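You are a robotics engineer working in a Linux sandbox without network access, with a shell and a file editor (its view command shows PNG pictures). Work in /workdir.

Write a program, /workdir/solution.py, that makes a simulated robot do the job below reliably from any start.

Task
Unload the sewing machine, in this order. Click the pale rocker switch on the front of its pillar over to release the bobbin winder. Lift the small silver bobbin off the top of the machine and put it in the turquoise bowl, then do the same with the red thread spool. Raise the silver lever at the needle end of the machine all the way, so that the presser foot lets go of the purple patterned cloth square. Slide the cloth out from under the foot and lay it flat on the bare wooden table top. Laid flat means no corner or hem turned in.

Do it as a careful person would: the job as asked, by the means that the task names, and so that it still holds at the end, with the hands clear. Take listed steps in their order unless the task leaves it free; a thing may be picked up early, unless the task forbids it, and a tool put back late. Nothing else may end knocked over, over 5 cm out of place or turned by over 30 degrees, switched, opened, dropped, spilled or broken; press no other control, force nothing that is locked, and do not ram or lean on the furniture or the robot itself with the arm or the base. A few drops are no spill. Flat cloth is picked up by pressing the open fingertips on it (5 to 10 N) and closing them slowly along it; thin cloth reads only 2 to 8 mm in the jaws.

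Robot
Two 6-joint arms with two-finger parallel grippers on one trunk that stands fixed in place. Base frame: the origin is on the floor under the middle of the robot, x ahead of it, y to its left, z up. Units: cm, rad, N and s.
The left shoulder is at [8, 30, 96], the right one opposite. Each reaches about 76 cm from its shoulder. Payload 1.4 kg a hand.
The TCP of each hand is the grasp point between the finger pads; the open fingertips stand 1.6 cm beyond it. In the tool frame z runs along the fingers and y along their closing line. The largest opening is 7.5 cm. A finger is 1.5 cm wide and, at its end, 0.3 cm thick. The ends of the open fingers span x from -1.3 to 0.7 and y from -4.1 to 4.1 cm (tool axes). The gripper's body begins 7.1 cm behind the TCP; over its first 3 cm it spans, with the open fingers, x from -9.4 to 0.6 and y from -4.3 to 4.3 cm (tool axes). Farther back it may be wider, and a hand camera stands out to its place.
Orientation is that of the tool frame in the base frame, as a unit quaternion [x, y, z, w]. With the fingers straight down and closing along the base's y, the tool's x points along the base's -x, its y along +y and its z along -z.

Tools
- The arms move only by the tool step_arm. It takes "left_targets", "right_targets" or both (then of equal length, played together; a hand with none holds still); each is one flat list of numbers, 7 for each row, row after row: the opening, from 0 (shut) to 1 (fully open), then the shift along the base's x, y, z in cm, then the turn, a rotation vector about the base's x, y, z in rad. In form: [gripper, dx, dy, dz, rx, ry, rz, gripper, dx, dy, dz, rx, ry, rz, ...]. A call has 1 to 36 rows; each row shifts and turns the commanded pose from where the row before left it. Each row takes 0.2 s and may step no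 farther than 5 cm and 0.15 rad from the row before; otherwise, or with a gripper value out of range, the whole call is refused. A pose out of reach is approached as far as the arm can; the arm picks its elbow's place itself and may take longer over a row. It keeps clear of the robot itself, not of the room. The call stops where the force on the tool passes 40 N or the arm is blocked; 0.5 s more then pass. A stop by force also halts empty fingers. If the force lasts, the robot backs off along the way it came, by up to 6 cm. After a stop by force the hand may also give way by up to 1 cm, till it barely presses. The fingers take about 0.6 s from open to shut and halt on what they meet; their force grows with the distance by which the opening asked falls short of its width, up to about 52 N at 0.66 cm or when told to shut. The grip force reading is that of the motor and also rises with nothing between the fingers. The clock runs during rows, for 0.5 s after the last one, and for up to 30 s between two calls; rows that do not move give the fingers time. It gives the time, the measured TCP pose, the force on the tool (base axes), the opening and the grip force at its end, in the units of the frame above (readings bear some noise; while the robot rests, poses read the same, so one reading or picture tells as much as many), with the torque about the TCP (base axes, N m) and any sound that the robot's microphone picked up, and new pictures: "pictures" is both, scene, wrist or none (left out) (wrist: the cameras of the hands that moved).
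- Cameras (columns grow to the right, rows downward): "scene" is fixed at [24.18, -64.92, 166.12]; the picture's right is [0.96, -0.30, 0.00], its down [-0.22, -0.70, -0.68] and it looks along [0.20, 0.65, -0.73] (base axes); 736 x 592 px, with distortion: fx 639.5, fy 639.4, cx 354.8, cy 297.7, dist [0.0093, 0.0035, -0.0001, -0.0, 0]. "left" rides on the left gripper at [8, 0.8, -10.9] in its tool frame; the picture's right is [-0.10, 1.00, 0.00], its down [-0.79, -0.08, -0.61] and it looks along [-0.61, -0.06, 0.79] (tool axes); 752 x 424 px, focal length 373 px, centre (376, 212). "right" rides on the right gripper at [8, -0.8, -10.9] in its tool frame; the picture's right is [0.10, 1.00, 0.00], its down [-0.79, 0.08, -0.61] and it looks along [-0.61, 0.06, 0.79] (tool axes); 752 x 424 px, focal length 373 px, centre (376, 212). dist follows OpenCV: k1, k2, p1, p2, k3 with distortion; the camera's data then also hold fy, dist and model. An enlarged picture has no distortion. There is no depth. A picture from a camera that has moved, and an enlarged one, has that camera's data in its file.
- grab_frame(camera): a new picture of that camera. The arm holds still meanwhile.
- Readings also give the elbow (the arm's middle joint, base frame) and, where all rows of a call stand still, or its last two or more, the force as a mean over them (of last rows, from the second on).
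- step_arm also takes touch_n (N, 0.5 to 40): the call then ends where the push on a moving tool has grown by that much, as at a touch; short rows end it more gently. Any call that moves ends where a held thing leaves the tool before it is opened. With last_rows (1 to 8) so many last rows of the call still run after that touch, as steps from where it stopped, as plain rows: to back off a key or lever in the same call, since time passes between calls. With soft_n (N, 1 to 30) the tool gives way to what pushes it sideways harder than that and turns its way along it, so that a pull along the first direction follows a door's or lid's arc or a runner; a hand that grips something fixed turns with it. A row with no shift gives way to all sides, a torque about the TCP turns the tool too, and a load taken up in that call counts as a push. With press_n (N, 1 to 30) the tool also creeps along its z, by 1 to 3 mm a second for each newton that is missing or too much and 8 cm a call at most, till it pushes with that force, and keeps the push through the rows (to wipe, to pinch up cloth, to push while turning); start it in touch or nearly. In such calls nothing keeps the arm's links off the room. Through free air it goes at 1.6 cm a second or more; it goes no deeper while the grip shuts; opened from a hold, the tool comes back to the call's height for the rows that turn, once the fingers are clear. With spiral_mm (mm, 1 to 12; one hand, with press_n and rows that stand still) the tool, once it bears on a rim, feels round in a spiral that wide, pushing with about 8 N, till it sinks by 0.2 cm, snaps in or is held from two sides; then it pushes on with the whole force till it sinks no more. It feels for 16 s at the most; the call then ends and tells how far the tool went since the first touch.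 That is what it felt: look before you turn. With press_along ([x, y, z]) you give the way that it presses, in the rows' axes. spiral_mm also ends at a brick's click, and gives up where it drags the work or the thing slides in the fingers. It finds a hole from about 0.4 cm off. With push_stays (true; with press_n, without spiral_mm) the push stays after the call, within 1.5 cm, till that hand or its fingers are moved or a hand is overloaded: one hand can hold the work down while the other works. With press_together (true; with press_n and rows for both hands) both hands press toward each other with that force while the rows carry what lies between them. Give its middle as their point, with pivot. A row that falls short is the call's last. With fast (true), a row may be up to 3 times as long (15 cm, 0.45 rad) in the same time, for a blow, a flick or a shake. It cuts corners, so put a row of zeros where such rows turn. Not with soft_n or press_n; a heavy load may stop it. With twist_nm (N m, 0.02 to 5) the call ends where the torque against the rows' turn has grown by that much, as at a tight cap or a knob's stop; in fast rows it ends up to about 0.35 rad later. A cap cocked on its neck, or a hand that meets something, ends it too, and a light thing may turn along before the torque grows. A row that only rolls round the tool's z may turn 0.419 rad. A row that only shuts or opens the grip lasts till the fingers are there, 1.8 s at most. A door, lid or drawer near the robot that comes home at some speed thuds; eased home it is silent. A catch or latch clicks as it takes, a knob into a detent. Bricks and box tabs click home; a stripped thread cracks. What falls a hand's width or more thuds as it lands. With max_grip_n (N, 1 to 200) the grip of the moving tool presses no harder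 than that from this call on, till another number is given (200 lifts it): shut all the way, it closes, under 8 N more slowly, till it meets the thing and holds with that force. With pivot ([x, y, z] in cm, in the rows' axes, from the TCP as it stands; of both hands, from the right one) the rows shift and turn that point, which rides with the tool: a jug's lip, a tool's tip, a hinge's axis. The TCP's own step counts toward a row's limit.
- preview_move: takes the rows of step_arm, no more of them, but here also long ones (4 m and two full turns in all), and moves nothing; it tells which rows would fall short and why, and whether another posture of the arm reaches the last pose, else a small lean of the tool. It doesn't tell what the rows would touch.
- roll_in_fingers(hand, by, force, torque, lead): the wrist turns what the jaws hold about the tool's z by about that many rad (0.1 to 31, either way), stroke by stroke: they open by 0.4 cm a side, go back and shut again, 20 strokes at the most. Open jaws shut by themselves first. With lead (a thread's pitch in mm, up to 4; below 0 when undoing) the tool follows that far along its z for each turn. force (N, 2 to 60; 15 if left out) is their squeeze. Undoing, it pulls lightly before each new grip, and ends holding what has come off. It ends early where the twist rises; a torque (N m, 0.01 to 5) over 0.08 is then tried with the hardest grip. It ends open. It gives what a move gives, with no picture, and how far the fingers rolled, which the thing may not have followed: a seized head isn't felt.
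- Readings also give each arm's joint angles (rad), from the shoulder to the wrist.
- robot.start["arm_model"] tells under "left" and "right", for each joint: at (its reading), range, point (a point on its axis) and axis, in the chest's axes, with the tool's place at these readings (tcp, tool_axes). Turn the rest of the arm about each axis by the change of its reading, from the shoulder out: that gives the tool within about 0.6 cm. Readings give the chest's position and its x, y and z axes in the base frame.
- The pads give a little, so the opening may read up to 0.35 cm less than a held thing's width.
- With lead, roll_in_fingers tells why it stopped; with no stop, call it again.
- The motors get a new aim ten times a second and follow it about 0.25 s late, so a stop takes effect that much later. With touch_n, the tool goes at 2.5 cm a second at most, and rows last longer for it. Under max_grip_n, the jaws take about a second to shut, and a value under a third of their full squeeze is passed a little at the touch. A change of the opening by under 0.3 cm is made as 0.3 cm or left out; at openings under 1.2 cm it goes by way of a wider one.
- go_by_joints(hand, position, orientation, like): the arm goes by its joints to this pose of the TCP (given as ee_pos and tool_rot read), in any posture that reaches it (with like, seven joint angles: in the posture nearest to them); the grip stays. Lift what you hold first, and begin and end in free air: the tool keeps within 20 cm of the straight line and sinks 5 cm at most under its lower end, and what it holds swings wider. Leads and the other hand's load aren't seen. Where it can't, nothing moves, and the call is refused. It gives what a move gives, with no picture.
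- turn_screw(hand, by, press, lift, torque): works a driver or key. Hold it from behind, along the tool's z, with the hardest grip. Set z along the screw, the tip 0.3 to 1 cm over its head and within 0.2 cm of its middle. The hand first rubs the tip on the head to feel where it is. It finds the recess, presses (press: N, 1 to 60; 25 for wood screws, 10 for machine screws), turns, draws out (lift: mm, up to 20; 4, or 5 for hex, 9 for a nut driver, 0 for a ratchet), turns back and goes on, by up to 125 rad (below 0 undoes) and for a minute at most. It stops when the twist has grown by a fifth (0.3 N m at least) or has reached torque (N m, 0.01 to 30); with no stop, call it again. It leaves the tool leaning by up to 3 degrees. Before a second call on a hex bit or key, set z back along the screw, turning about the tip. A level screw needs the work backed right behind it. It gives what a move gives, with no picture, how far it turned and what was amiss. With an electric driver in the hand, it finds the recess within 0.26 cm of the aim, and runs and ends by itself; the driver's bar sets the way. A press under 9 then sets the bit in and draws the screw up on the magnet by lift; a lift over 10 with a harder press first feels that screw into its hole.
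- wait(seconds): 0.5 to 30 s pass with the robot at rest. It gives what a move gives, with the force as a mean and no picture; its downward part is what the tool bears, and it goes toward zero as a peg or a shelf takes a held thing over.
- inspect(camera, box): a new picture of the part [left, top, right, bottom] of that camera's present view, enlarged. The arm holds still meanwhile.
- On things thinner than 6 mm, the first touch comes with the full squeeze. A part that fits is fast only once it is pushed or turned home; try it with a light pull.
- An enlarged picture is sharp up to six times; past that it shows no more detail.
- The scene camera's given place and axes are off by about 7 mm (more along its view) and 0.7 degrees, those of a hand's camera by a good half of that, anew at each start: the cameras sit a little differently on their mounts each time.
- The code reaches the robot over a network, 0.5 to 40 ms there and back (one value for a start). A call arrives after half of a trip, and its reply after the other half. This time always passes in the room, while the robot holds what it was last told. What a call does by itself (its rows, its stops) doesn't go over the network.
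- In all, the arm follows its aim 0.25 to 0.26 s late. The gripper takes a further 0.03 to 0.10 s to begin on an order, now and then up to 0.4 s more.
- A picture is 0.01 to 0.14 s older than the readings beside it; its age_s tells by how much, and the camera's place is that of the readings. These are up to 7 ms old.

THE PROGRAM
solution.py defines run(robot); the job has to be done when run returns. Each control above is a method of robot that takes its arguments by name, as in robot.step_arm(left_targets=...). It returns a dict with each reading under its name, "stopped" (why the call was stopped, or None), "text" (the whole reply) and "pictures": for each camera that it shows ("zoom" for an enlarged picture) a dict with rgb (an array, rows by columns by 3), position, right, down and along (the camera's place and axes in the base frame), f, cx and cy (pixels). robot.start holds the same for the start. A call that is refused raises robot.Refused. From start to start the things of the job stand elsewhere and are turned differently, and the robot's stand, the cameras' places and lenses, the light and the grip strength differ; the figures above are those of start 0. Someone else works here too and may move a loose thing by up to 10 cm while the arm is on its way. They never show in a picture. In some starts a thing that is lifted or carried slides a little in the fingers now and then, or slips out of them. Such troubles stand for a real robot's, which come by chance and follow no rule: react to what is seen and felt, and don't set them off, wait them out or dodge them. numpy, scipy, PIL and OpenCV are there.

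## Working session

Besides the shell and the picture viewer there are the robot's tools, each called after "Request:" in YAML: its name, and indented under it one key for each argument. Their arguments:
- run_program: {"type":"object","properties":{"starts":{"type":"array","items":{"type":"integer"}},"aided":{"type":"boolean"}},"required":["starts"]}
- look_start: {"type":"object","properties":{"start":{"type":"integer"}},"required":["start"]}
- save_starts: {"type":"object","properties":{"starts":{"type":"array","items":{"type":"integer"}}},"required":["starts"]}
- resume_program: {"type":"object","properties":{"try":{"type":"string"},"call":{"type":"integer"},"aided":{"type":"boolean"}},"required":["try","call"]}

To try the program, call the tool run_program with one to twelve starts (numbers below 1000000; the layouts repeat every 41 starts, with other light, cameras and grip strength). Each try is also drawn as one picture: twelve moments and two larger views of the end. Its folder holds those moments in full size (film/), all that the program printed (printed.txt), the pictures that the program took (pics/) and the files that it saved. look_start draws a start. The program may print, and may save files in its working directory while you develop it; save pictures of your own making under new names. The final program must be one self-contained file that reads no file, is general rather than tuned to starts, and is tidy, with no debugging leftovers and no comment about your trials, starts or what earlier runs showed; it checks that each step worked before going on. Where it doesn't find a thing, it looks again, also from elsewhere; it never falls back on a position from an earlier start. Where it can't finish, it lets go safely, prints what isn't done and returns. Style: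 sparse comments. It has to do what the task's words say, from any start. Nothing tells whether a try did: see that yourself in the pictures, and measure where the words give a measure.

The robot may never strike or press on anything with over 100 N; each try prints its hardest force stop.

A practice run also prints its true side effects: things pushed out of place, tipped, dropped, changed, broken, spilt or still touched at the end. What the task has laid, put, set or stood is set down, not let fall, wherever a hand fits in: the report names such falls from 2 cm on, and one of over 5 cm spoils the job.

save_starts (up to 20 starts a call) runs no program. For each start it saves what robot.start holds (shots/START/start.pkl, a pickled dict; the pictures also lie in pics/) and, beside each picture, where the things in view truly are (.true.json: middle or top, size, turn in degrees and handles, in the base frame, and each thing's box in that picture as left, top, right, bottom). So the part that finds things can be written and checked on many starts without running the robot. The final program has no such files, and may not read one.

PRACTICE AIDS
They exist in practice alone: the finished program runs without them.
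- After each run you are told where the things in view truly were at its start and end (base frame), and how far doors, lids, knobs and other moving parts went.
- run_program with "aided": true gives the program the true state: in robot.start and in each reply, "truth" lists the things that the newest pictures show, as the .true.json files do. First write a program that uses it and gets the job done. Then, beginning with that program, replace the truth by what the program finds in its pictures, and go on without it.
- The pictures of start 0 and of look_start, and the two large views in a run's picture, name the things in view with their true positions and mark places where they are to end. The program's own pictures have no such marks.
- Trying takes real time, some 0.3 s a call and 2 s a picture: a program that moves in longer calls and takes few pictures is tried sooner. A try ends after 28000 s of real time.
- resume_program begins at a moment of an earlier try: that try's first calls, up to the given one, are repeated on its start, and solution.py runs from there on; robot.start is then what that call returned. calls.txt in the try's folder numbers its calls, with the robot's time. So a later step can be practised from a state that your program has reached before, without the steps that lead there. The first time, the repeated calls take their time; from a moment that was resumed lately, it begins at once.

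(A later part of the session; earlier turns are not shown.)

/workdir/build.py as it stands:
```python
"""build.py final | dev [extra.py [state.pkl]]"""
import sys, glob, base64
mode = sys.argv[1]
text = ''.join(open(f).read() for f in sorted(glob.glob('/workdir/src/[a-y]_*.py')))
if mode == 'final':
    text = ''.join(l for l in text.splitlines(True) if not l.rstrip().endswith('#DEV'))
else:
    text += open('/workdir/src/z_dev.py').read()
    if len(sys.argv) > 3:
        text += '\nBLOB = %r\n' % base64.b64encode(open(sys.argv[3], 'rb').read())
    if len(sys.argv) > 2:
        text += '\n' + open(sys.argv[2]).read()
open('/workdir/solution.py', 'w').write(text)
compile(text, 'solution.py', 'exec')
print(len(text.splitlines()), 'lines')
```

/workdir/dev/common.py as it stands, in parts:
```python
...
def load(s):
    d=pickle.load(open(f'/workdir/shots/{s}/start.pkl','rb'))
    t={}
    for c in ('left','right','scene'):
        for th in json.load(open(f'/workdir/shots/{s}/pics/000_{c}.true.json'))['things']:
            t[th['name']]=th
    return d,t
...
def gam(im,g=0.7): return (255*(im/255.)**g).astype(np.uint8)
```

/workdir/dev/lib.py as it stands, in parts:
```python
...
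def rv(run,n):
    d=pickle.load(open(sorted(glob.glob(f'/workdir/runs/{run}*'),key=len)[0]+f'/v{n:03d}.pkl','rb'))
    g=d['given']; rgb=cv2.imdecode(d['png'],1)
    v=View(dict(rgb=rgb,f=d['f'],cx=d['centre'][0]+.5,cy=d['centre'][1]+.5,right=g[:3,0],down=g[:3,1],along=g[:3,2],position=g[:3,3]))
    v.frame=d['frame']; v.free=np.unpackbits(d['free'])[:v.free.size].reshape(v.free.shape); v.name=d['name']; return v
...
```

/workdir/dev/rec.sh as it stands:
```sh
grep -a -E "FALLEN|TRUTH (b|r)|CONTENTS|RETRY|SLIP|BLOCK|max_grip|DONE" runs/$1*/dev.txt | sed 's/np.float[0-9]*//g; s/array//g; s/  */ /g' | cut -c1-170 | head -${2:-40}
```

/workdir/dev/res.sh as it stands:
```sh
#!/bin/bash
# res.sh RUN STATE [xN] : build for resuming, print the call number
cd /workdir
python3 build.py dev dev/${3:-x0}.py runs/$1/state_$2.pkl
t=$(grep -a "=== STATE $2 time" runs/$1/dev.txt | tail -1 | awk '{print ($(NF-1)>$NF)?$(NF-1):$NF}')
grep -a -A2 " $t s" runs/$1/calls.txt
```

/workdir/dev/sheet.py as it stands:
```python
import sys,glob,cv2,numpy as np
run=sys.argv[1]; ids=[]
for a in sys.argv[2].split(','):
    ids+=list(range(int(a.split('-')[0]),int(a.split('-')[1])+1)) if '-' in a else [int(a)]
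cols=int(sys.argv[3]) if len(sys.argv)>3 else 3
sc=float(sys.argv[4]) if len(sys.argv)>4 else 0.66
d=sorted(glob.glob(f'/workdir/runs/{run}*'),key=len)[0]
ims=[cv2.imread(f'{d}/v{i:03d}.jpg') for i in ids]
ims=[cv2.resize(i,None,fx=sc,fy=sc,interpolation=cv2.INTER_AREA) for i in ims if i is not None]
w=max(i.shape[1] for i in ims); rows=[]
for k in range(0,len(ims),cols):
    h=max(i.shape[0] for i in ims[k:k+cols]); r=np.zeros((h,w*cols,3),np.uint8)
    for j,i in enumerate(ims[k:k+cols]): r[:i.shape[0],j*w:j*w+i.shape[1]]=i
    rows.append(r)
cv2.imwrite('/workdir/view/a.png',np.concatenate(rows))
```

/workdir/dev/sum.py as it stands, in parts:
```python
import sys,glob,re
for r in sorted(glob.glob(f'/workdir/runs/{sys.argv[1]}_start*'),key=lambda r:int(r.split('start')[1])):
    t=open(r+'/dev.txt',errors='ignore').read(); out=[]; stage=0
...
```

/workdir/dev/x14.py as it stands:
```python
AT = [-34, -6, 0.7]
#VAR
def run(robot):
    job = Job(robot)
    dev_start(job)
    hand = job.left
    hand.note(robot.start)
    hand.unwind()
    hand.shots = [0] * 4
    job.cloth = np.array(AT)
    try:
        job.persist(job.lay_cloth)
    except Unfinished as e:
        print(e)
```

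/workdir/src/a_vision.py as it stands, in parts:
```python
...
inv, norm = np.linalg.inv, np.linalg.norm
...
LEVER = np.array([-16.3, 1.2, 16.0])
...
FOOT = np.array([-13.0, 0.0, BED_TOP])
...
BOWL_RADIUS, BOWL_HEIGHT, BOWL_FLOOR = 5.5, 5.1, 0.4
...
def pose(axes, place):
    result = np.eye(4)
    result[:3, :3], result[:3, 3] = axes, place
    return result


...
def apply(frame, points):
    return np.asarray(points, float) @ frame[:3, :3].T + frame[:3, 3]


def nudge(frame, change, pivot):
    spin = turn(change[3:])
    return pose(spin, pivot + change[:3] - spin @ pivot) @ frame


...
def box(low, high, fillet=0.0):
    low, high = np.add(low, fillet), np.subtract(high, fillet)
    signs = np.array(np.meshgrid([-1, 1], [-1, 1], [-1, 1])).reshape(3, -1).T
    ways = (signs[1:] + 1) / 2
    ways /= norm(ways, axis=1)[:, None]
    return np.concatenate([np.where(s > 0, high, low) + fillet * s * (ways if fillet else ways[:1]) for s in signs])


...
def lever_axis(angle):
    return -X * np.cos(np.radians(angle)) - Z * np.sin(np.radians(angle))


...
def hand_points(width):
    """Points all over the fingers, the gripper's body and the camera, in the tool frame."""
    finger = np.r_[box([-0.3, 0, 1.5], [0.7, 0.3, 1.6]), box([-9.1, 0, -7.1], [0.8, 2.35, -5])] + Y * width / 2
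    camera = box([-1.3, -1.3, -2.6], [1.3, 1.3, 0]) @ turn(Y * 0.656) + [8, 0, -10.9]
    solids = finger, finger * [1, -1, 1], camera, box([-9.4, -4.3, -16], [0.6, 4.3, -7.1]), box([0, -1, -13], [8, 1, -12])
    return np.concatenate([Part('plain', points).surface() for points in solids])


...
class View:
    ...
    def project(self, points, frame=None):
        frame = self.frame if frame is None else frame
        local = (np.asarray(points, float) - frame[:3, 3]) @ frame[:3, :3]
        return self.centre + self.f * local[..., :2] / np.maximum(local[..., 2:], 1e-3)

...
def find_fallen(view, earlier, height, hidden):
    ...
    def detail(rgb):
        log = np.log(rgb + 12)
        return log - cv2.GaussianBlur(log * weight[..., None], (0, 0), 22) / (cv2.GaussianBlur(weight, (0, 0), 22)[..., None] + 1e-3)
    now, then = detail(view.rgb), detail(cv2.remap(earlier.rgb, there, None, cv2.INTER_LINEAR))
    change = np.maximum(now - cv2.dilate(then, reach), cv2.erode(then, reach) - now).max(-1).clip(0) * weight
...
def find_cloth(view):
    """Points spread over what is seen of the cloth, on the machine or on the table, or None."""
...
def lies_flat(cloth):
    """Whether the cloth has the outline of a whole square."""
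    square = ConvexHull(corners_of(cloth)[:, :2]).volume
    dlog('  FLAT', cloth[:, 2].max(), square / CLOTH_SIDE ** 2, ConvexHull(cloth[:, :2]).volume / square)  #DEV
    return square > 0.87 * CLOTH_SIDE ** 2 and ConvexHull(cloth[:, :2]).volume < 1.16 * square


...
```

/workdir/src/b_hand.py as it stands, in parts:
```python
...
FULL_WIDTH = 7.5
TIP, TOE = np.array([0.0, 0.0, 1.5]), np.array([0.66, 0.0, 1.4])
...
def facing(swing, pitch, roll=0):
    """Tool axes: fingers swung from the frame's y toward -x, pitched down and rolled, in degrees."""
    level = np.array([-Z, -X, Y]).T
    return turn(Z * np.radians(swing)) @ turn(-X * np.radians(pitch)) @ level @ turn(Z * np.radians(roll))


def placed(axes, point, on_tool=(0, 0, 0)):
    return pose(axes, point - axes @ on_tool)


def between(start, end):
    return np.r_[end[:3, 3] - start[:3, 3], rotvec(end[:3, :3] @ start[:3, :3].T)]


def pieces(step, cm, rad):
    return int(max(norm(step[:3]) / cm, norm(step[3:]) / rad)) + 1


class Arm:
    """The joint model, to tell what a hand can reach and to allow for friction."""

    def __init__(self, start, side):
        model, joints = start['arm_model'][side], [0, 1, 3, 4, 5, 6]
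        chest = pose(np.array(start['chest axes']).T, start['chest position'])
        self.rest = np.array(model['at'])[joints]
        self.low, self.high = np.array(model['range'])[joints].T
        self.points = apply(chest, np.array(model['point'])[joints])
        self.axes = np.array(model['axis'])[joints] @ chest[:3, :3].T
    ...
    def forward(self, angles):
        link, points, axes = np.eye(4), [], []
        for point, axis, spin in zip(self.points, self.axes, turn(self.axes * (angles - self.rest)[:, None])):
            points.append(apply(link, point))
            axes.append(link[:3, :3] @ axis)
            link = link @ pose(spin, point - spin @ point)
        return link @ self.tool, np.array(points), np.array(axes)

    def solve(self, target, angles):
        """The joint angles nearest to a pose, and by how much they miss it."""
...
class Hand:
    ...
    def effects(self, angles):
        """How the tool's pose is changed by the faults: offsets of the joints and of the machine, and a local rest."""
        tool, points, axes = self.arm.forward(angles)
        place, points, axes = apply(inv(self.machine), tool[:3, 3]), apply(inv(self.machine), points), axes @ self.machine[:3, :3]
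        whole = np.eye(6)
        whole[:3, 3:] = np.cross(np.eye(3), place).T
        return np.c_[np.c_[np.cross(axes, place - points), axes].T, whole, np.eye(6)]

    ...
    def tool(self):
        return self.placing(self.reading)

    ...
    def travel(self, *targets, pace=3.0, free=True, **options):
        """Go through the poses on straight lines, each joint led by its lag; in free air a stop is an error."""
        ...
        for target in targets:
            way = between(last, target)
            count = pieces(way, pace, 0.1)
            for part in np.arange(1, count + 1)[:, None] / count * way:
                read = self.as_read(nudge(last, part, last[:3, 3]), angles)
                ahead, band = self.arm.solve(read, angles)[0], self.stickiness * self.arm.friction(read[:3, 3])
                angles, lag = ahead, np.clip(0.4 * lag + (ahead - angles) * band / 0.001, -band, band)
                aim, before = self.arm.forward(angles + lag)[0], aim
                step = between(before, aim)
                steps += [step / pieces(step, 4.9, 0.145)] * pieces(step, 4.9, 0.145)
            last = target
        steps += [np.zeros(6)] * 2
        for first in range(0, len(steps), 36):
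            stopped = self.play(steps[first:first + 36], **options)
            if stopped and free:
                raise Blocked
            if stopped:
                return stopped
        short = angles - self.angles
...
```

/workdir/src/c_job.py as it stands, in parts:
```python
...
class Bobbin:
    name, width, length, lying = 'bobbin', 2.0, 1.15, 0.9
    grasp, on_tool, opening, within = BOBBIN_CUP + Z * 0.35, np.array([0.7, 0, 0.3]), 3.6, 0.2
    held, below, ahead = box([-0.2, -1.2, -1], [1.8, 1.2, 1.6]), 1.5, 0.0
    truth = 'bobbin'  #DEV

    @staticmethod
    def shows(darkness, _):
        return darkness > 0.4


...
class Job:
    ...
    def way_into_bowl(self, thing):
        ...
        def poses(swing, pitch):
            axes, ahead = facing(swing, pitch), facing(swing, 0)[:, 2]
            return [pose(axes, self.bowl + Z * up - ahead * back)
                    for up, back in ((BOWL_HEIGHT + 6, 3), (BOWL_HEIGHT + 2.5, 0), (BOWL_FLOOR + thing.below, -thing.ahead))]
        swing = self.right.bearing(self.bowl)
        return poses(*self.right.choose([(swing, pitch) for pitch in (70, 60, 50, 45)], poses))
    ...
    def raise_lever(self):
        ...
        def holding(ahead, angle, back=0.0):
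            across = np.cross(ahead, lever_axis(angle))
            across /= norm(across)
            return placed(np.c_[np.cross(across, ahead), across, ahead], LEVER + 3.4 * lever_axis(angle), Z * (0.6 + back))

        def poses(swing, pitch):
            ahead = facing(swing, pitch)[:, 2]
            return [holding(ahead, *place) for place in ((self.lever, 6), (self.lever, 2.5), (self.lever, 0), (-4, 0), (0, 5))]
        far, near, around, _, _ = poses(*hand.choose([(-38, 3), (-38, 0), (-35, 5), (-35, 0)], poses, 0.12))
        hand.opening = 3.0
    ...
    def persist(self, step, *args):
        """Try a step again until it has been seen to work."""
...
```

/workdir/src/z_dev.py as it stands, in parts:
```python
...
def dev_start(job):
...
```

View /workdir/view/a.png

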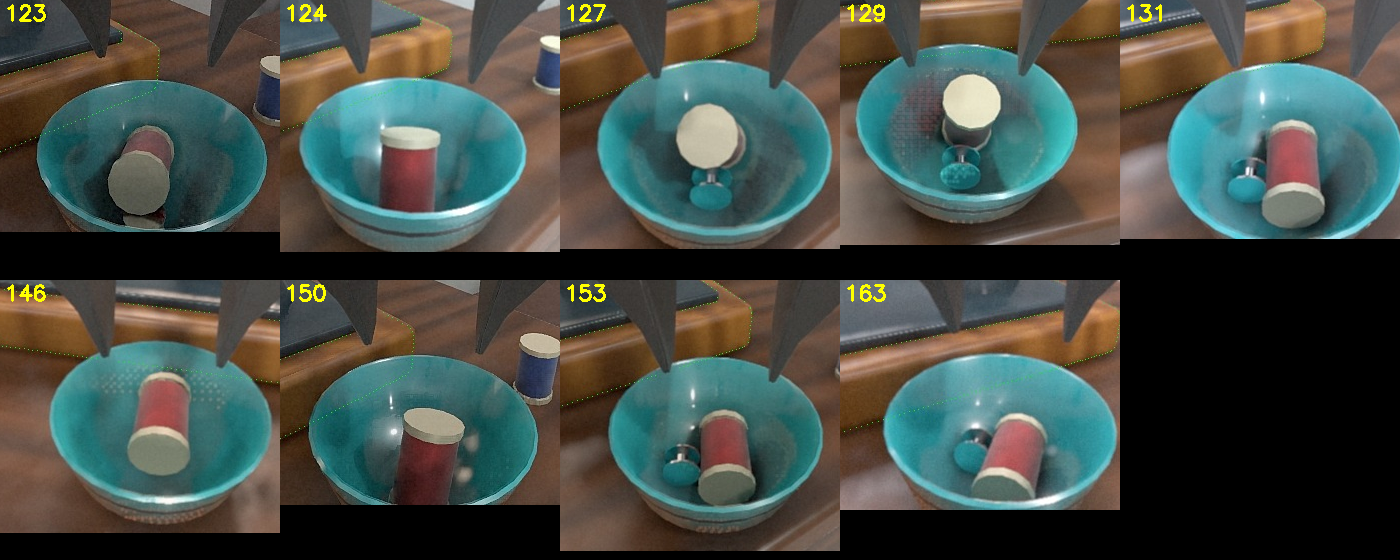

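```bash
cd /workdir && cat > dev/ends.py <<'E'
import cv2,numpy as np,re,glob,sys,pickle
from lib import *
ims=[]
for d in sorted(glob.glob(f'/workdir/runs/{sys.argv[1]}_start*')):
    fs=[f for f in sorted(glob.glob(d+'/v*.pkl')) if pickle.load(open(f,'rb'))['name']=='cloth']
    v=rv(d.split('/')[-1],int(fs[-1][-7:-4])); c=find_cloth(v); cx,cy=v.project(c.mean(0)).astype(int)
    p=cv2.copyMakeBorder(gam(v.raw,0.75),110,110,110,110,0)[cy:cy+220,cx:cx+220][::-1,::-1,::-1]
    p=cv2.resize(p,(300,300),interpolation=cv2.INTER_CUBIC); cv2.putText(p,d.split('start')[1],(4,20),0,0.7,(0,255,255),2); ims.append(p)
while len(ims)%5: ims.append(ims[0]*0)
cv2.imwrite('/workdir/view/a.png',np.concatenate([np.concatenate(ims[k:k+5],1) for k in range(0,len(ims),5)]))
E
python3 dev/ends.py 054; grep -a -A22 "STATE pinched" runs/054_start131/dev.txt | grep -a "^t" | cut -c1-150
```

```text
t170.7 l 10 d [-5.22  4.71  0.9 ] 9  -> [-22.51  -6.19   8.08] pitch 33 w 0.53 g 10.9 F [ 2.87  0.32 -2.7 ] 
t172.8 l 8 d [-2.63  2.91 -2.48] 26  -> [-27.05  -6.28   5.69] pitch 57 w 0.53 g 10.6 F [-2.8 -0.4  0.9] 
t174.7 l 7 d [-3.02  2.82 -2.25] 20  -> [-30.85  -6.42   3.84] pitch 75 w 0.53 g 10.4 F [-2.43 -1.92  1.1 ] 
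t176.8 l 8 d [-4.31  3.6  -1.37] 11  -> [-36.22  -6.8    2.53] pitch 84 w 0.51 g 9.7 F [ 0.09 -1.5   1.3 ] 
t178.6 l 6 d [-0.37  0.07 -0.3 ] 1  -> [-36.22  -6.87   2.46] pitch 84 w 0.49 g 9.1 F [-0.78 -0.    2.8 ] 
t185.9 l 9 d [0. 0. 0.] 0  -> [-36.64  -7.12   2.27] pitch 86 w 5.02 g 0.1 F [-0.19  1.15  0.4 ] 
t187.6 l 6 d [ 0.37 -0.08  0.29] 1  -> [-36.79  -7.11   2.32] pitch 86 w 5.02 g 0.2 F [-0.73 -0.22 -1.1 ] 
t188.8 l 3 d [0. 0. 0.] 0  -> [-36.78  -7.09   2.33] pitch 86 w 4.51 g 0.0 F [ 0.6   0.37 -1.9 ] 
t190.1 l 4 d [ 0.65 -0.21  6.54] 2  -> [-36.29  -6.79   8.58] pitch 84 w 4.51 g 0.1 F [-0.12  1.07 -1.8 ] 
t192.7 l 10 d [-8.3  -2.2  14.48] 46  -> [-40.43 -13.88  23.03] pitch 74 w 7.5 g 0.1 F [-0.75  1.2  -2.6 ] 
t195.0 l 8 d [ 8.16 12.78  6.89] 6  -> [-42.85   0.66  30.13] pitch 71 w 7.5 g 0.1 F [-0.74 -1.14 -2.4 ] 
```

View /workdir/view/a.png

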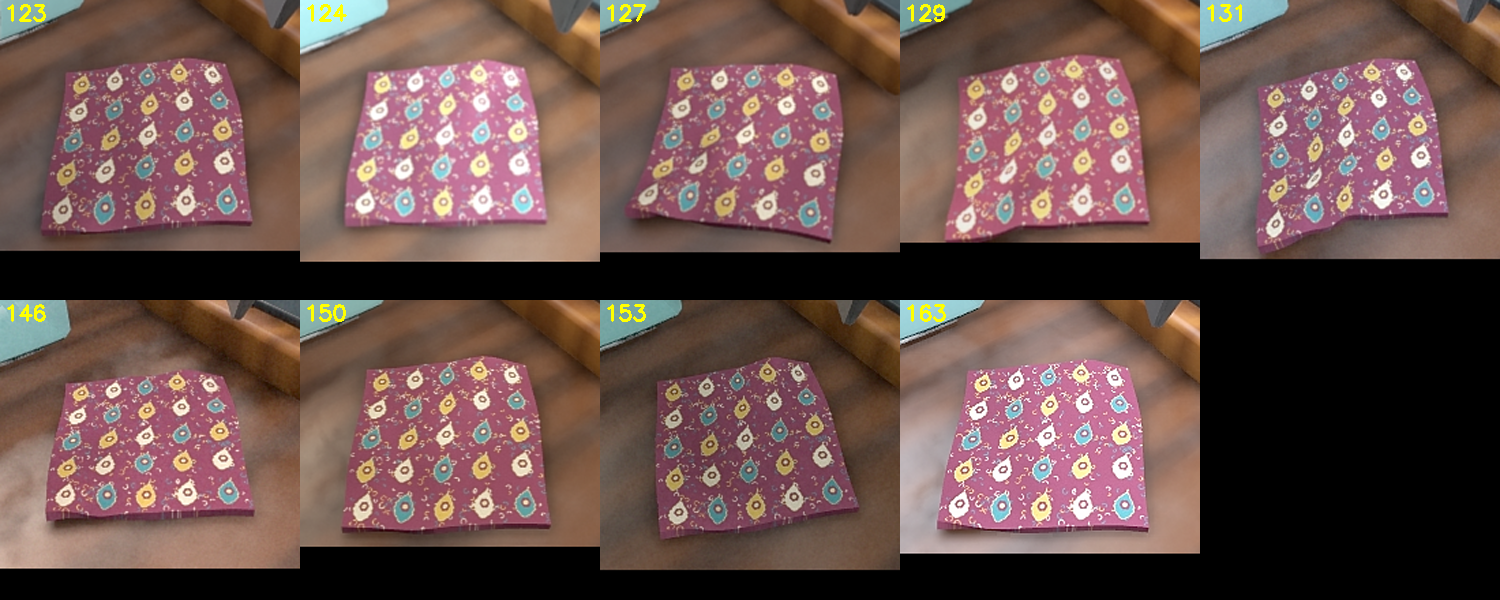

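```bash
cd /workdir && for d in runs/0{47,48,49,50,51,52,53}_*; do echo $d; grep -a -E "TRUTH unsewn|FLAT" $d/dev.txt | sed -E "s/.*lies_open': ([0-9.]+).*top_z': ([0-9.]+).*/open \1 top \2/; s/([0-9]\.[0-9]{2})[0-9]+/\1/g" | tr '\n' ';' | cut -c1-500; echo; done; cat runs/0{3[4-9],54}_*/dev.txt | grep -a FLAT | awk '{printf "%.3f/%.2f\n",$3,$4}' | sort | tr '\n' ' '
```

```text
runs/047_start105
open 1.0 top 82.2;open 0.84 top 82.3;open 1.0 top 78.2;open 1.0 top 76.9;  FLAT 0.70 0.90 1.11;

runs/048_start106
open 1.0 top 82.2;open 0.69 top 79.3;  FLAT 3.00 0.55 1.07;open 0.66 top 79.1;  FLAT 0.70 0.60 1.08;open 0.7 top 78.6;  FLAT 0.70 0.59 1.10;open 0.65 top 78.6;  FLAT 0.70 0.56 1.17;open 0.69 top 78.4;  FLAT 0.70 0.51 1.24;open 0.69 top 78.4;  FLAT 0.70 0.62 1.08;open 0.72 top 78.0;  FLAT 0.70 0.66 1.09;

runs/049_start106
  TRUTH unsewn half 0.41 [[-29.5, -9.0, 7.1], [-24.2, -9.4, 4.7], [-26.7, 0.3, 3.7], [-27.8, -0.9, 0.3]];  TRUTH unsewn up 0.36 [[-29.6, -3.1, 15.7], [-24.2, -3.6, 13.3], [-26.9, 5.9, 12.2], [-25.8, 1.6, 6.9]];  TRUTH unsewn lay0.3 0.36 [[-33.2, -5.2, 11.5], [-27.8, -5.6, 9.2], [-30.4, 3.8, 8.0], [-29.4, -0.1, 2.8]];  TRUTH unsewn lay0.7 0.37 [[-37.2, -7.5, 6.8], [-31.9, -7.9, 4.4], [-34.6, 1.6, 3.7], [-31.6, -2.6, 0.3]];  TRUTH unsewn lay1.0 0.48 [[-40.9, -9.5, 2.2], [-32.3, -10.9, 1.7], [-35.6

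runs/050_start106
open 0.85 top 78.1;  FLAT 0.70 0.70 1.18;open 0.91 top 78.0;  FLAT 0.70 0.72 1.19;

runs/051_start106
  TRUTH unsewn up 0.34 [[-29.4, -2.1, 16.4], [-20.5, -1.8, 9.2], [-22.1, 2.3, 5.6], [-24.6, 4.8, 9.1]];  TRUTH unsewn lay0.3 0.32 [[-33.2, -4.3, 11.1], [-24.3, -3.9, 3.7], [-26.4, -0.1, 0.3], [-28.5, 2.5, 3.7]];  TRUTH unsewn lay0.7 0.53 [[-37.2, -6.6, 6.5], [-27.5, -4.9, 0.3], [-26.4, -0.1, 0.3], [-29.9, -0.4, 0.3]];  TRUTH unsewn lay1.0 0.62 [[-40.5, -8.9, 2.1], [-29.3, -5.4, 0.3], [-25.7, -0.4, 0.3], [-31.1, -2.5, 0.3]];  FLAT 0.70 0.57 1.20;  TRUTH unsewn end 0.65 [[-40.6, -9.2, 0.7], [-29.4

runs/052_start106
  TRUTH unsewn up 0.28 [[-34.0, -2.0, 12.3], [-26.6, -2.0, 8.7], [-25.0, 2.2, 2.3], [-35.5, 2.0, 2.1]];  TRUTH unsewn lay0.3 0.41 [[-34.1, -5.5, 7.1], [-27.6, -5.1, 4.6], [-24.9, -1.2, 0.3], [-35.8, 0.6, 0.3]];  TRUTH unsewn lay0.7 0.57 [[-34.3, -8.1, 2.8], [-29.3, -9.5, 1.8], [-24.8, -1.7, 0.3], [-35.8, 0.6, 0.3]];  TRUTH unsewn lay1.0 0.83 [[-34.9, -9.7, 0.3], [-29.8, -12.6, 2.4], [-24.7, -1.9, 0.4], [-36.7, 1.7, 0.3]];  FLAT 0.70 0.92 1.10;  TRUTH unsewn end 1.0 [[-40.8, -8.4, 0.3], [-28.8, -

runs/053_start106
open 0.69 top 79.3;open 0.7 top 79.3;  FLAT 0.70 0.62 1.08;open 0.72 top 79.3;  FLAT 0.70 0.62 1.08;open 0.66 top 79.3;  FLAT 0.70 0.57 1.11;open 0.49 top 79.6;  FLAT 1.76 0.45 1.15;open 0.71 top 79.6;  FLAT 0.70 0.61 1.10;open 1.0 top 77.3;  FLAT 0.70 0.91 1.09;

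0.691/1.17 0.891/1.11 0.898/1.12 0.900/1.12 0.911/1.10 0.914/1.10 0.916/1.11 0.917/1.11 0.918/1.11 0.922/1.10 0.922/1.11 0.923/1.10 0.925/1.10 0.926/1.10 0.927/1.10 0.928/1.10 0.930/1.10 0.930/1.10 0.937/1.10 0.940/1.10 0.943/1.10 0.948/1.10 
```

```bash
cd /workdir && sed -i 's/held, below, ahead = box(\[-0.2, -1.2, -1\], \[1.8, 1.2, 1.6\]), 1.5, 0.0/held, below, ahead = box([-0.2, -1.2, -1], [1.8, 1.2, 1.6]), 1.8, 1.6/' src/c_job.py && sed -i 's/square > 0.87 \*/square > 0.86 */' src/a_vision.py && grep -n "below, ahead" src/c_job.py && cat dev/x0.py && cat > dev/x16.py <<'E'
def run(robot):
    job = Job(robot)
    dev_start(job)
    job.persist(job.unload, Bobbin)
    job.persist(job.unload, Spool)
E
bash dev/res.sh 054_start146 3 x16
```

```text
12:    held, below, ahead = box([-0.2, -1.2, -1], [1.8, 1.2, 1.6]), 1.8, 1.6
23:    held, below, ahead = box([-2.2, -1.7, -1.6], [3.2, 1.7, 2]), 2.7, -0.4

1472 lines
27 37.0 s step_arm
28 39.2 s step_arm
29 39.2 s grab_frame
```

Request:
resume_program:
  try: "054_start146"
  call: 27
  aided: true

```text
start 146: the program ran to its end; ended at 91 s after 49 calls; force stops 0; side effects: none; picture: runs/055_start146/film.png
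truly, at the start (base frame, cm): bobbin winder clutch middle [58.8, -30.0, 95.0], turned to 16.0 degrees (shut 0.0, open 16.0); bobbin middle [63.0, -31.5, 101.2], turned -180.0 degrees; turquoise bowl middle [44.0, -27.6, 78.5], turned -78.0 degrees; red thread spool middle [63.0, -24.0, 102.4], turned -180.0 degrees; presser foot lever middle [64.2, -1.3, 90.3], turned to 50.0 degrees (shut 0.0, open 50.0); unsewn pot holder middle [61.4, -6.8, 81.8], its own corners [[55.0, 0.1, 81.9], [54.7, -12.7, 81.8], [67.4, -13.5, 81.8], [67.7, -0.7, 81.8]], 100% lying open; mending table top [64.0, 17.0, 76.0], turned -90.0 degrees; stitch length knob middle [58.2, -30.0, 89.0], turned to 0.0 degrees (shut 0.0, open 180.0); blue thread spool middle [45.0, -45.0, 78.2], turned -180.0 degrees; sewing machine flywheel middle [63.0, -36.5, 96.5], turned to -0.0 degrees (shut 0.0, open 360.0); sewing machine middle [63.0, -19.0, 88.7], turned -90.0 degrees; thread drawer middle [52.4, -36.0, 62.8], slid to 0.0 (shut 0.0, open 32.8); thread tension knob middle [59.2, -5.5, 94.5], turned to 0.0 degrees (shut 0.0, open 240.0); presser foot middle [63.6, -6.0, 83.7], slid to 1.2 (shut 0.0, open 1.2); creased tea towel middle [55.0, 62.7, 77.5], its own corners [[42.0, 80.8, 77.5], [42.0, 47.2, 77.5], [66.2, 45.5, 77.5], [66.3, 79.1, 77.5]], 100% lying open; table ironing board middle [55.0, 63.0, 76.7], turned -90.0 degrees
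truly, at the end (base frame, cm): bobbin winder clutch middle [58.8, -30.0, 95.1], turned to 0.0 degrees (shut 0.0, open 16.0); bobbin middle [46.0, -27.3, 77.4], turned -81.0 degrees; turquoise bowl middle [44.2, -27.4, 78.5], turned -77.0 degrees; red thread spool middle [44.1, -27.8, 78.9], turned -137.0 degrees; presser foot lever middle [64.2, -1.3, 90.3], turned to 50.0 degrees (shut 0.0, open 50.0); unsewn pot holder middle [61.4, -6.8, 81.8], its own corners [[55.0, 0.1, 81.9], [54.7, -12.7, 81.8], [67.4, -13.5, 81.8], [67.7, -0.7, 81.8]], 100% lying open; mending table top [64.0, 17.0, 76.0], turned -90.0 degrees; stitch length knob middle [58.2, -30.0, 89.0], turned to 0.0 degrees (shut 0.0, open 180.0); blue thread spool middle [45.0, -45.0, 78.2], turned -180.0 degrees; sewing machine middle [63.0, -19.0, 88.7], turned -90.0 degrees; sewing machine flywheel middle [63.0, -36.5, 96.5], turned to -0.0 degrees (shut 0.0, open 360.0); sewing machine crank middle [63.0, -43.0, 91.2], turned to -0.0 degrees (shut 0.0, open 360.0); thread drawer middle [52.4, -36.0, 62.8], slid to 0.0 (shut 0.0, open 32.8); thread tension knob middle [59.2, -5.5, 94.5], turned to 0.0 degrees (shut 0.0, open 240.0); presser foot middle [63.6, -6.0, 83.7], slid to 1.2 (shut 0.0, open 1.2); button drawer middle [52.4, -36.0, 47.8], slid to 0.0 (shut 0.0, open 32.8)
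truly, parts that move: bobbin winder clutch turns from 0 (shut) to 16 (open) degrees: 16 at the start, -0 to 16 on the way, 0 at the end; presser foot lever turns from 0 (shut) to 50 (open) degrees: 50 at the start, 50 to 50 on the way, 50 at the end; stitch length knob turns from 0 (shut) to 180 (open) degrees: 0 at the start, 0 to 0 on the way, 0 at the end; sewing machine flywheel turns from 0 (shut) to 360 (open) degrees: -0 at the start, -0 to -0 on the way, -0 at the end; thread drawer slides from 0 (shut) to 328 (open) mm: 0 at the start, 0 to 0 on the way, 0 at the end; thread tension knob turns from 0 (shut) to 240 (open) degrees: 0 at the start, 0 to 0 on the way, 0 at the end; presser foot slides from 0 (shut) to 12 (open) mm: 12 at the start, 12 to 12 on the way, 12 at the end; button drawer slides from 0 (shut) to 328 (open) mm: 0 at the start, 0 to 0 on the way, 0 at the end
```

```bash
cd /workdir && grep -a -E "TRUTH|CONTENTS|bowl" runs/055_start146/dev.txt | sed 's/np.float[0-9]*//g' | cut -c1-150; grep -a -B12 "TRUTH bobbin" runs/055_start146/dev.txt | grep -a "^t" | tail -5 | cut -c1-140;  grep -a "look v" runs/055_start146/dev.txt | awk '{print $2}' | tr '\n' ' '; ids=$(grep -a -E "look v|turquoise [0-9]" runs/055_start146/dev.txt | grep -a -B1 turquoise | grep -a -o "look v[0-9]*" | sed 's/look v//' | tr '\n' ',' | sed 's/,$//'); python3 dev/sheet.py 055 $ids 4 0.5
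```

```text
  TRUTH bobbin [12.4  0.6 29.4] {'tilt': 5} 
  bowl [  8.58 -19.01   0.  ]
  bowl [  8.52 -19.06   0.  ]
  bowl None
  TRUTH bobbin [  8.3 -17.4   1.4] {'tilt': 90} 
  TRUTH turquoise bowl [  8.4 -18.8   2.5] {'tilt': 0} 
  bowl after [  8.34 -18.96   0.  ]
  CONTENTS ((0.73145225933238), (0.0))
  TRUTH red thread spool [ 4.9  0.5 30.7] {'tilt': 4} 
  bowl [  8.37 -18.86   0.  ]
  bowl [  8.36 -18.89   0.  ]
  bowl None
  TRUTH red thread spool [  8.8 -18.9   2.9] {'tilt': 52} 
  TRUTH turquoise bowl [  8.4 -18.8   2.5] {'tilt': 0} 
  bowl after [  8.37 -18.88   0.  ]
  CONTENTS ((0.6290845863604739), (18.100951149939153))
t48.7 r 6 d [0.4  0.01 2.3 ] 4  -> [12.43 -0.22 26.25] pitch 6 w 1.98 g 21.8 F [ 0.1  0.4 -1.1] 
t50.4 r 6 d [ 0.26 -0.    2.34] 4 {'press_n': 4.0, 'press_along': [0.0, 0.0, 1.0]} -> [12.41  0.25 30.25] pitch 1 w 1.98 g 21.6 F [-1.31  0.
t59.3 r 6 d [ 1.97  0.29 -5.26] 1  -> [  8.43 -17.45   2.5 ] pitch 70 w 2.0 g 21.9 F [ 0.76 -5.29  3.8 ] 
t61.1 r 3 d [0. 0. 0.] 0  -> [  8.48 -17.59   2.46] pitch 71 w 3.15 g 0.1 F [-0.68 -1.71  0.1 ] 
t63.1 r 6 d [-5.22 -0.44  9.01] 1  -> [  8.7  -22.15  10.7 ] pitch 71 w 3.17 g 0.0 F [0.23 6.   0.  ] 
v1 v2 v3 v4 v5 v7 v8 v9 v11 v12 v13 v14 v15 v17 v18 v19 v21 
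```

View /workdir/view/a.png

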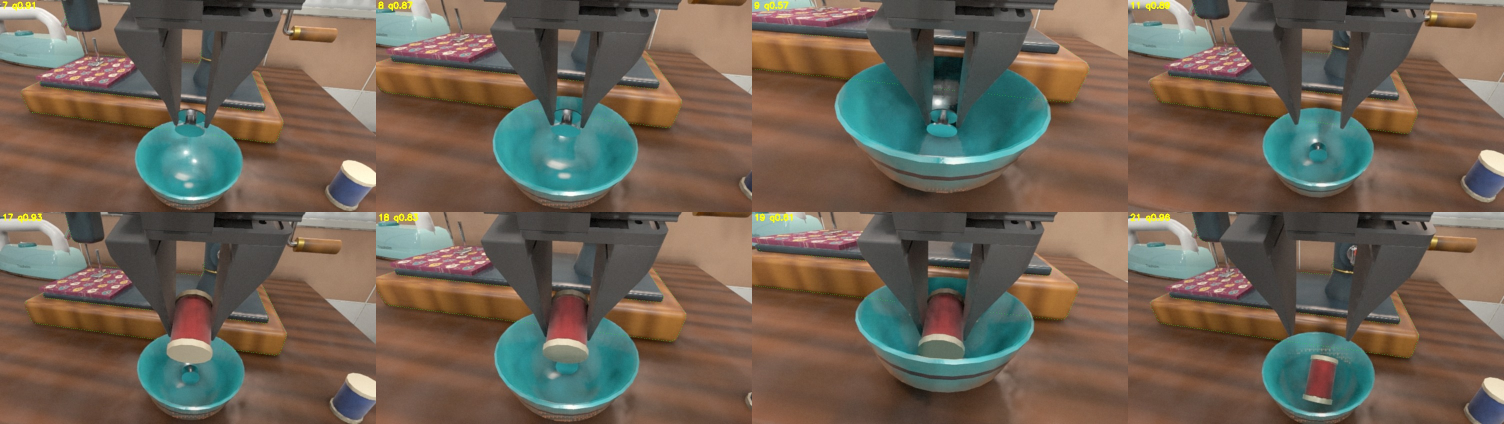

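```bash
cd /workdir && sed -i 's/1.6\]), 1.8, 1.6$/1.6]), 1.9, 1.3/' src/c_job.py && grep -n "below, ahead" src/c_job.py && python3 build.py final && grep -n -i -E "dev|dlog|pickle|open\(|truth|trial|start [0-9]" solution.py; python3 -m pyflakes solution.py 2>&1 | head; python3 - <<'E'
import ast,re,collections
src=open('/workdir/solution.py').read(); tree=ast.parse(src)
names=collections.Counter(re.findall(r'[A-Za-z_]\w*',src))
for n in ast.walk(tree):
    if isinstance(n,(ast.FunctionDef,ast.ClassDef)) and names[n.name]<2: print('unused def',n.name)
    if isinstance(n,ast.Name) and isinstance(n.ctx,ast.Store) and names[n.id]<2: print('unused name',n.id,n.lineno)
    if isinstance(n,ast.Attribute) and isinstance(n.ctx,ast.Store) and names[n.attr]<2: print('unused attr',n.attr,n.lineno)
for f in ast.walk(tree):
    if isinstance(f,ast.FunctionDef):
        st={n.id for n in ast.walk(f) if isinstance(n,ast.Name) and isinstance(n.ctx,ast.Store)}|{a.arg for a in f.args.args}
        ld={n.id for n in ast.walk(f) if isinstance(n,ast.Name) and isinstance(n.ctx,ast.Load)}
        if st-ld-{'_','self'}: print(f.name,st-ld-{'_','self'})
print('longest lines',sorted((len(l) for l in src.splitlines()),reverse=True)[:30])
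E
```

```text
12:    held, below, ahead = box([-0.2, -1.2, -1], [1.8, 1.2, 1.6]), 1.9, 1.3
23:    held, below, ahead = box([-2.2, -1.7, -1.6], [3.2, 1.7, 2]), 2.7, -0.4
1299 lines
python3.13: No module named pyflakes
unused def __len__
longest lines [136, 135, 134, 133, 131, 130, 130, 128, 127, 127, 125, 125, 124, 124, 123, 123, 122, 122, 121, 121, 120, 120, 119, 119, 119, 119, 118, 118, 117, 116]
```

```bash
cd /workdir && awk 'length($0)>120 && !/#DEV$/ {print FILENAME":"FNR": "$0}' src/[a-c]_*.py
```

```text
src/a_vision.py:224:     solids = finger, finger * [1, -1, 1], camera, box([-9.4, -4.3, -16], [0.6, 4.3, -7.1]), box([0, -1, -13], [8, 1, -12])
src/a_vision.py:237:     'red': {'room': (0, 0, 1.8), 'table': (0, 0, 1.8), 'enamel': (0, 0, 1.8), 'chrome': (0, 0, 1.8), 'cream': (0, 0, 1.8)},
src/a_vision.py:499:     """The most marked change since an earlier picture from nearly there: its strength, and its middle at that height."""
src/a_vision.py:510:         return log - cv2.GaussianBlur(log * weight[..., None], (0, 0), 22) / (cv2.GaussianBlur(weight, (0, 0), 22)[..., None] + 1e-3)
src/a_vision.py:527:         if norm(np.median(points, 0) - [-28, -4, 0]) < 25 and (not found or norm(points.mean(0) - found[0].mean(0)) < 10):
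src/b_hand.py:106:         place, points, axes = apply(inv(self.machine), tool[:3, 3]), apply(inv(self.machine), points), axes @ self.machine[:3, :3]
src/b_hand.py:116:         return self.machine @ nudge(target, -self.effects(self.angles if angles is None else angles) @ self.faults, target[:3, 3])
src/b_hand.py:130:         points = np.concatenate([apply(target, hand_points(width)) for target in targets for width in (self.opening, 1)])
src/b_hand.py:213:         aims = [self.arm.forward(self.angles + last + part * (self.give - last))[0] for part in np.linspace(0, 1, rows + 1)]
src/b_hand.py:214:         steps = [step / pieces(step, 4.9, 0.145) for step in map(between, aims, aims[1:]) for _ in range(pieces(step, 4.9, 0.145))]
src/b_hand.py:251:         change = np.linalg.solve(gain.T @ gain + np.diag([20, 1e4, 18, 3, 4, 20]) ** 2, gain.T @ self.machine[:3, :3] @ gap)
src/b_hand.py:281:         return [np.r_[a + cube, b + cube] for a, b in zip(points, points[1:])] + [apply(self.reading, hand_points(FULL_WIDTH))]
src/c_job.py:136:             return [placed(axes, grasp + Z * up, thing.on_tool + Z * (deep + back)) for up, back in ((1, 7), (1, 3), (0.8, 0), (0, 0))]
src/c_job.py:137:         options = [(-20, 5, 0), (-28, 0, 0), (-28, -5, 0), (-30, -5, 0.4), (-32, -10, 0.4), (-32, -10, 0.7), (-32, -15, 0.8)]
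src/c_job.py:184:             return [placed(axes, spot + Z * up - axes[:, 2] * back, TIP + X * 0.15) for up, back in ((5, 6), (2, 2), (0.35, 0))]
src/c_job.py:203:                     for up, back in ((BOWL_HEIGHT + 6, 3), (BOWL_HEIGHT + 2.5, 0), (BOWL_FLOOR + thing.below, -thing.ahead))]
src/c_job.py:243:             return placed(np.c_[np.cross(across, ahead), across, ahead], LEVER + 3.4 * lever_axis(angle), Z * (0.6 + back))
src/c_job.py:247:             return [holding(ahead, *place) for place in ((self.lever, 6), (self.lever, 2.5), (self.lever, 0), (-4, 0), (0, 5))]
src/c_job.py:259:             stopped = hand.travel(*[holding(around[:3, 2], angle - part * step) for part in (0.25, 0.5, 0.75, 1)], pace=0.8, free=False)
src/c_job.py:288:         for swing, elsewhere in ((-30, [-24, -4, 2]), (-10, [-36, -8, 0]), (-45, FOOT), (0, [-24, -12, 0]), (-20, FOOT), (-30, FOOT)):
```

```bash
cd /workdir && cp -r src src_old3 && python3 - <<'E'
def sub(p, pairs):
    t=open(p).read()
    for a,b in pairs:
        assert t.count(a)==1,(p,a,t.count(a))
        t=t.replace(a,b)
    open(p,'w').write(t)
sub('src/a_vision.py',[
("""    solids = finger, finger * [1, -1, 1], camera, box([-9.4, -4.3, -16], [0.6, 4.3, -7.1]), box([0, -1, -13], [8, 1, -12])
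""","""    body, bracket = box([-9.4, -4.3, -16], [0.6, 4.3, -7.1]), box([0, -1, -13], [8, 1, -12])
    solids = finger, finger * [1, -1, 1], camera, body, bracket
"""),
("""    'red': {'room': (0, 0, 1.8), 'table': (0, 0, 1.8), 'enamel': (0, 0, 1.8), 'chrome': (0, 0, 1.8), 'cream': (0, 0, 1.8)},
""","""    'red': dict.fromkeys(('room', 'table', 'enamel', 'chrome', 'cream'), (0, 0, 1.8)),
"""),
('"""The most marked change since an earlier picture from nearly there: its strength, and its middle at that height."""',
 '"""The strength and place of the most marked change since an earlier picture from nearly there."""'),
("""        log = np.log(rgb + 12)
        return log - cv2.GaussianBlur(log * weight[..., None], (0, 0), 22) / (cv2.GaussianBlur(weight, (0, 0), 22)[..., None] + 1e-3)
""","""        log, share = np.log(rgb + 12), cv2.GaussianBlur(weight, (0, 0), 22)[..., None] + 1e-3
        return log - cv2.GaussianBlur(log * weight[..., None], (0, 0), 22) / share
"""),
("""        if norm(np.median(points, 0) - [-28, -4, 0]) < 25 and (not found or norm(points.mean(0) - found[0].mean(0)) < 10):
""","""        belongs = not found or norm(points.mean(0) - found[0].mean(0)) < 10
        if belongs and norm(np.median(points, 0) - [-28, -4, 0]) < 25:
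"""),
])
sub('src/b_hand.py',[
("""        place, points, axes = apply(inv(self.machine), tool[:3, 3]), apply(inv(self.machine), points), axes @ self.machine[:3, :3]
""","""        inward = inv(self.machine)
        place, points, axes = apply(inward, tool[:3, 3]), apply(inward, points), axes @ self.machine[:3, :3]
"""),
("""        return self.machine @ nudge(target, -self.effects(self.angles if angles is None else angles) @ self.faults, target[:3, 3])
""","""        change = self.effects(self.angles if angles is None else angles) @ self.faults
        return self.machine @ nudge(target, -change, target[:3, 3])
"""),
("""        points = np.concatenate([apply(target, hand_points(width)) for target in targets for width in (self.opening, 1)])
""","""        shapes = hand_points(self.opening), hand_points(1)
        points = np.concatenate([apply(target, shape) for target in targets for shape in shapes])
"""),
("""        aims = [self.arm.forward(self.angles + last + part * (self.give - last))[0] for part in np.linspace(0, 1, rows + 1)]
        steps = [step / pieces(step, 4.9, 0.145) for step in map(between, aims, aims[1:]) for _ in range(pieces(step, 4.9, 0.145))]
""","""        aims = [self.arm.forward(self.angles + give)[0] for give in np.linspace(last, self.give, rows + 1)]
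        steps = [row for start, end in zip(aims, aims[1:]) for row in rows_between(start, end)]
"""),
("""                step = between(before, aim)
                steps += [step / pieces(step, 4.9, 0.145)] * pieces(step, 4.9, 0.145)
""","""                steps += rows_between(before, aim)
"""),
("""class Arm:
""","""def rows_between(start, end):
    step = between(start, end)
    count = pieces(step, 4.9, 0.145)
    return [step / count] * count


class Arm:
"""),
("""        change = np.linalg.solve(gain.T @ gain + np.diag([20, 1e4, 18, 3, 4, 20]) ** 2, gain.T @ self.machine[:3, :3] @ gap)
""","""        damping = np.diag([20, 1e4, 18, 3, 4, 20]) ** 2
        change = np.linalg.solve(gain.T @ gain + damping, gain.T @ self.machine[:3, :3] @ gap)
"""),
("""        return [np.r_[a + cube, b + cube] for a, b in zip(points, points[1:])] + [apply(self.reading, hand_points(FULL_WIDTH))]
""","""        links = [np.r_[a + cube, b + cube] for a, b in zip(points, points[1:])]
        return links + [apply(self.reading, hand_points(FULL_WIDTH))]
"""),
])
sub('src/c_job.py',[
("""            return [placed(axes, grasp + Z * up, thing.on_tool + Z * (deep + back)) for up, back in ((1, 7), (1, 3), (0.8, 0), (0, 0))]
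        options = [(-20, 5, 0), (-28, 0, 0), (-28, -5, 0), (-30, -5, 0.4), (-32, -10, 0.4), (-32, -10, 0.7), (-32, -15, 0.8)]
""","""            return [placed(axes, grasp + Z * up, thing.on_tool + Z * (deep + back))
                    for up, back in ((1, 7), (1, 3), (0.8, 0), (0, 0))]
        options = [(-20, 5, 0), (-28, 0, 0), (-28, -5, 0), (-30, -5, 0.4),
                   (-32, -10, 0.4), (-32, -10, 0.7), (-32, -15, 0.8)]
"""),
("""            return [placed(axes, spot + Z * up - axes[:, 2] * back, TIP + X * 0.15) for up, back in ((5, 6), (2, 2), (0.35, 0))]
""","""            return [placed(axes, spot + Z * up - axes[:, 2] * back, TIP + X * 0.15)
                    for up, back in ((5, 6), (2, 2), (0.35, 0))]
"""),
("""            return [pose(axes, self.bowl + Z * up - ahead * back)
                    for up, back in ((BOWL_HEIGHT + 6, 3), (BOWL_HEIGHT + 2.5, 0), (BOWL_FLOOR + thing.below, -thing.ahead))]
""","""            stages = (BOWL_HEIGHT + 6, -3), (BOWL_HEIGHT + 2.5, 0), (BOWL_FLOOR + thing.below, thing.ahead)
            return [pose(axes, self.bowl + Z * up + ahead * on) for up, on in stages]
"""),
("""            return placed(np.c_[np.cross(across, ahead), across, ahead], LEVER + 3.4 * lever_axis(angle), Z * (0.6 + back))
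""","""            axes = np.c_[np.cross(across, ahead), across, ahead]
            return placed(axes, LEVER + 3.4 * lever_axis(angle), Z * (0.6 + back))
"""),
("""            ahead = facing(swing, pitch)[:, 2]
            return [holding(ahead, *place) for place in ((self.lever, 6), (self.lever, 2.5), (self.lever, 0), (-4, 0), (0, 5))]
""","""            stages = (self.lever, 6), (self.lever, 2.5), (self.lever, 0), (-4, 0), (0, 5)
            return [holding(facing(swing, pitch)[:, 2], *stage) for stage in stages]
"""),
("""            stopped = hand.travel(*[holding(around[:3, 2], angle - part * step) for part in (0.25, 0.5, 0.75, 1)], pace=0.8, free=False)
""","""            arc = [holding(around[:3, 2], angle - part * step) for part in (0.25, 0.5, 0.75, 1)]
            stopped = hand.travel(*arc, pace=0.8, free=False)
"""),
("""        for swing, elsewhere in ((-30, [-24, -4, 2]), (-10, [-36, -8, 0]), (-45, FOOT), (0, [-24, -12, 0]), (-20, FOOT), (-30, FOOT)):
""","""        for swing, elsewhere in ((-30, [-24, -4, 2]), (-10, [-36, -8, 0]), (-45, FOOT),
                                 (0, [-24, -12, 0]), (-20, FOOT), (-30, FOOT)):
"""),
])
E
awk 'length($0)>120 && !/#DEV$/ {print FILENAME":"FNR": "$0}' src/[a-c]_*.py; bash dev/res.sh 048_start106 pinched x14 | head -1; python3 build.py dev dev/x14.py runs/048_start106/state_pinched.pkl; tail -3 runs/051_start106/calls.txt
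```

```text
1499 lines
1499 lines
195 271.2 s grab_frame
196 271.4 s grab_frame
197 271.4 s grab_frame
```

Request:
resume_program:
  try: "051_start106"
  call: 194
  aided: true

```text
start 106: the program ran to its end; ended at 402 s after 62 calls; force stops 0; side effects: none; picture: runs/056_start106/film.png
truly, at the start (base frame, cm): bobbin winder clutch middle [62.8, -15.0, 95.0], turned to 16.0 degrees (shut 0.0, open 16.0); bobbin middle [66.8, -13.1, 101.2], turned -135.0 degrees; turquoise bowl middle [49.9, -24.5, 78.5], turned -140.0 degrees; red thread spool middle [61.5, -7.8, 102.4], turned -135.0 degrees; presser foot lever middle [46.3, 9.1, 90.3], turned to 50.0 degrees (shut 0.0, open 50.0); unsewn pot holder middle [48.2, 3.2, 81.8], its own corners [[38.8, 3.6, 81.9], [47.7, -5.6, 81.8], [57.2, 2.8, 81.8], [48.4, 12.0, 81.8]], 100% lying open; mending table top [33.2, 21.9, 76.0], turned -45.0 degrees; iron heat dial middle [37.8, 35.7, 83.9], turned to 0.0 degrees (shut 0.0, open 270.0); iron middle [36.8, 36.8, 83.6], turned -45.0 degrees; blue thread spool middle [63.6, -35.4, 78.2], turned -135.0 degrees; stitch length knob middle [62.4, -15.4, 89.0], turned to 0.0 degrees (shut 0.0, open 180.0); presser foot middle [49.2, 5.4, 83.7], slid to 1.2 (shut 0.0, open 1.2); iron cord middle [25.3, 59.9, 80.9]; thread tension knob middle [45.7, 2.6, 94.5], turned to 0.0 degrees (shut 0.0, open 240.0); sewing machine middle [58.0, -4.2, 88.7], turned -45.0 degrees; sewing machine flywheel middle [70.4, -16.6, 96.5], turned to -0.0 degrees (shut 0.0, open 360.0)
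truly, at the end (base frame, cm): bobbin winder clutch middle [62.8, -15.0, 95.1], turned to 0.0 degrees (shut 0.0, open 16.0); bobbin middle [49.6, -22.7, 77.4], turned -63.0 degrees; turquoise bowl middle [49.9, -24.5, 78.5], turned -140.0 degrees; red thread spool middle [50.2, -24.9, 77.9], turned -63.0 degrees; presser foot lever middle [45.8, 9.7, 92.0], turned to 0.0 degrees (shut 0.0, open 50.0); unsewn pot holder middle [30.4, 12.4, 76.4], its own corners [[26.7, 20.8, 76.4], [22.5, 9.1, 76.3], [33.7, 4.1, 76.3], [38.2, 15.8, 76.3]], 100% lying open; mending table top [33.2, 21.9, 76.0], turned -45.0 degrees; iron heat dial middle [37.8, 35.7, 83.9], turned to 0.0 degrees (shut 0.0, open 270.0); iron middle [36.8, 36.8, 83.6], turned -45.0 degrees; iron cord middle [25.3, 59.9, 80.9]; thread tension knob middle [45.7, 2.6, 94.5], turned to 0.0 degrees (shut 0.0, open 240.0)
truly, parts that move: bobbin winder clutch turns from 0 (shut) to 16 (open) degrees: 16 at the start, 0 to 16 on the way, 0 at the end; presser foot lever turns from 0 (shut) to 50 (open) degrees: 50 at the start, 0 to 50 on the way, 0 at the end; iron heat dial turns from 0 (shut) to 270 (open) degrees: 0 at the start, 0 to 0 on the way, 0 at the end; stitch length knob turns from 0 (shut) to 180 (open) degrees: 0 at the start, 0 to 0 on the way, 0 at the end; presser foot slides from 0 (shut) to 12 (open) mm: 12 at the start, 0 to 12 on the way, 0 at the end; thread tension knob turns from 0 (shut) to 240 (open) degrees: 0 at the start, 0 to 0 on the way, 0 at the end; sewing machine flywheel turns from 0 (shut) to 360 (open) degrees: -0 at the start, -0 to -0 on the way, 0 at the end
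```

```bash
cd /workdir && python3 build.py final && md5sum solution.py && cp solution.py dev/final_a.py
```

```text
1317 lines
12dbf6dd61fa56fa7d785c758814a353  solution.py
```

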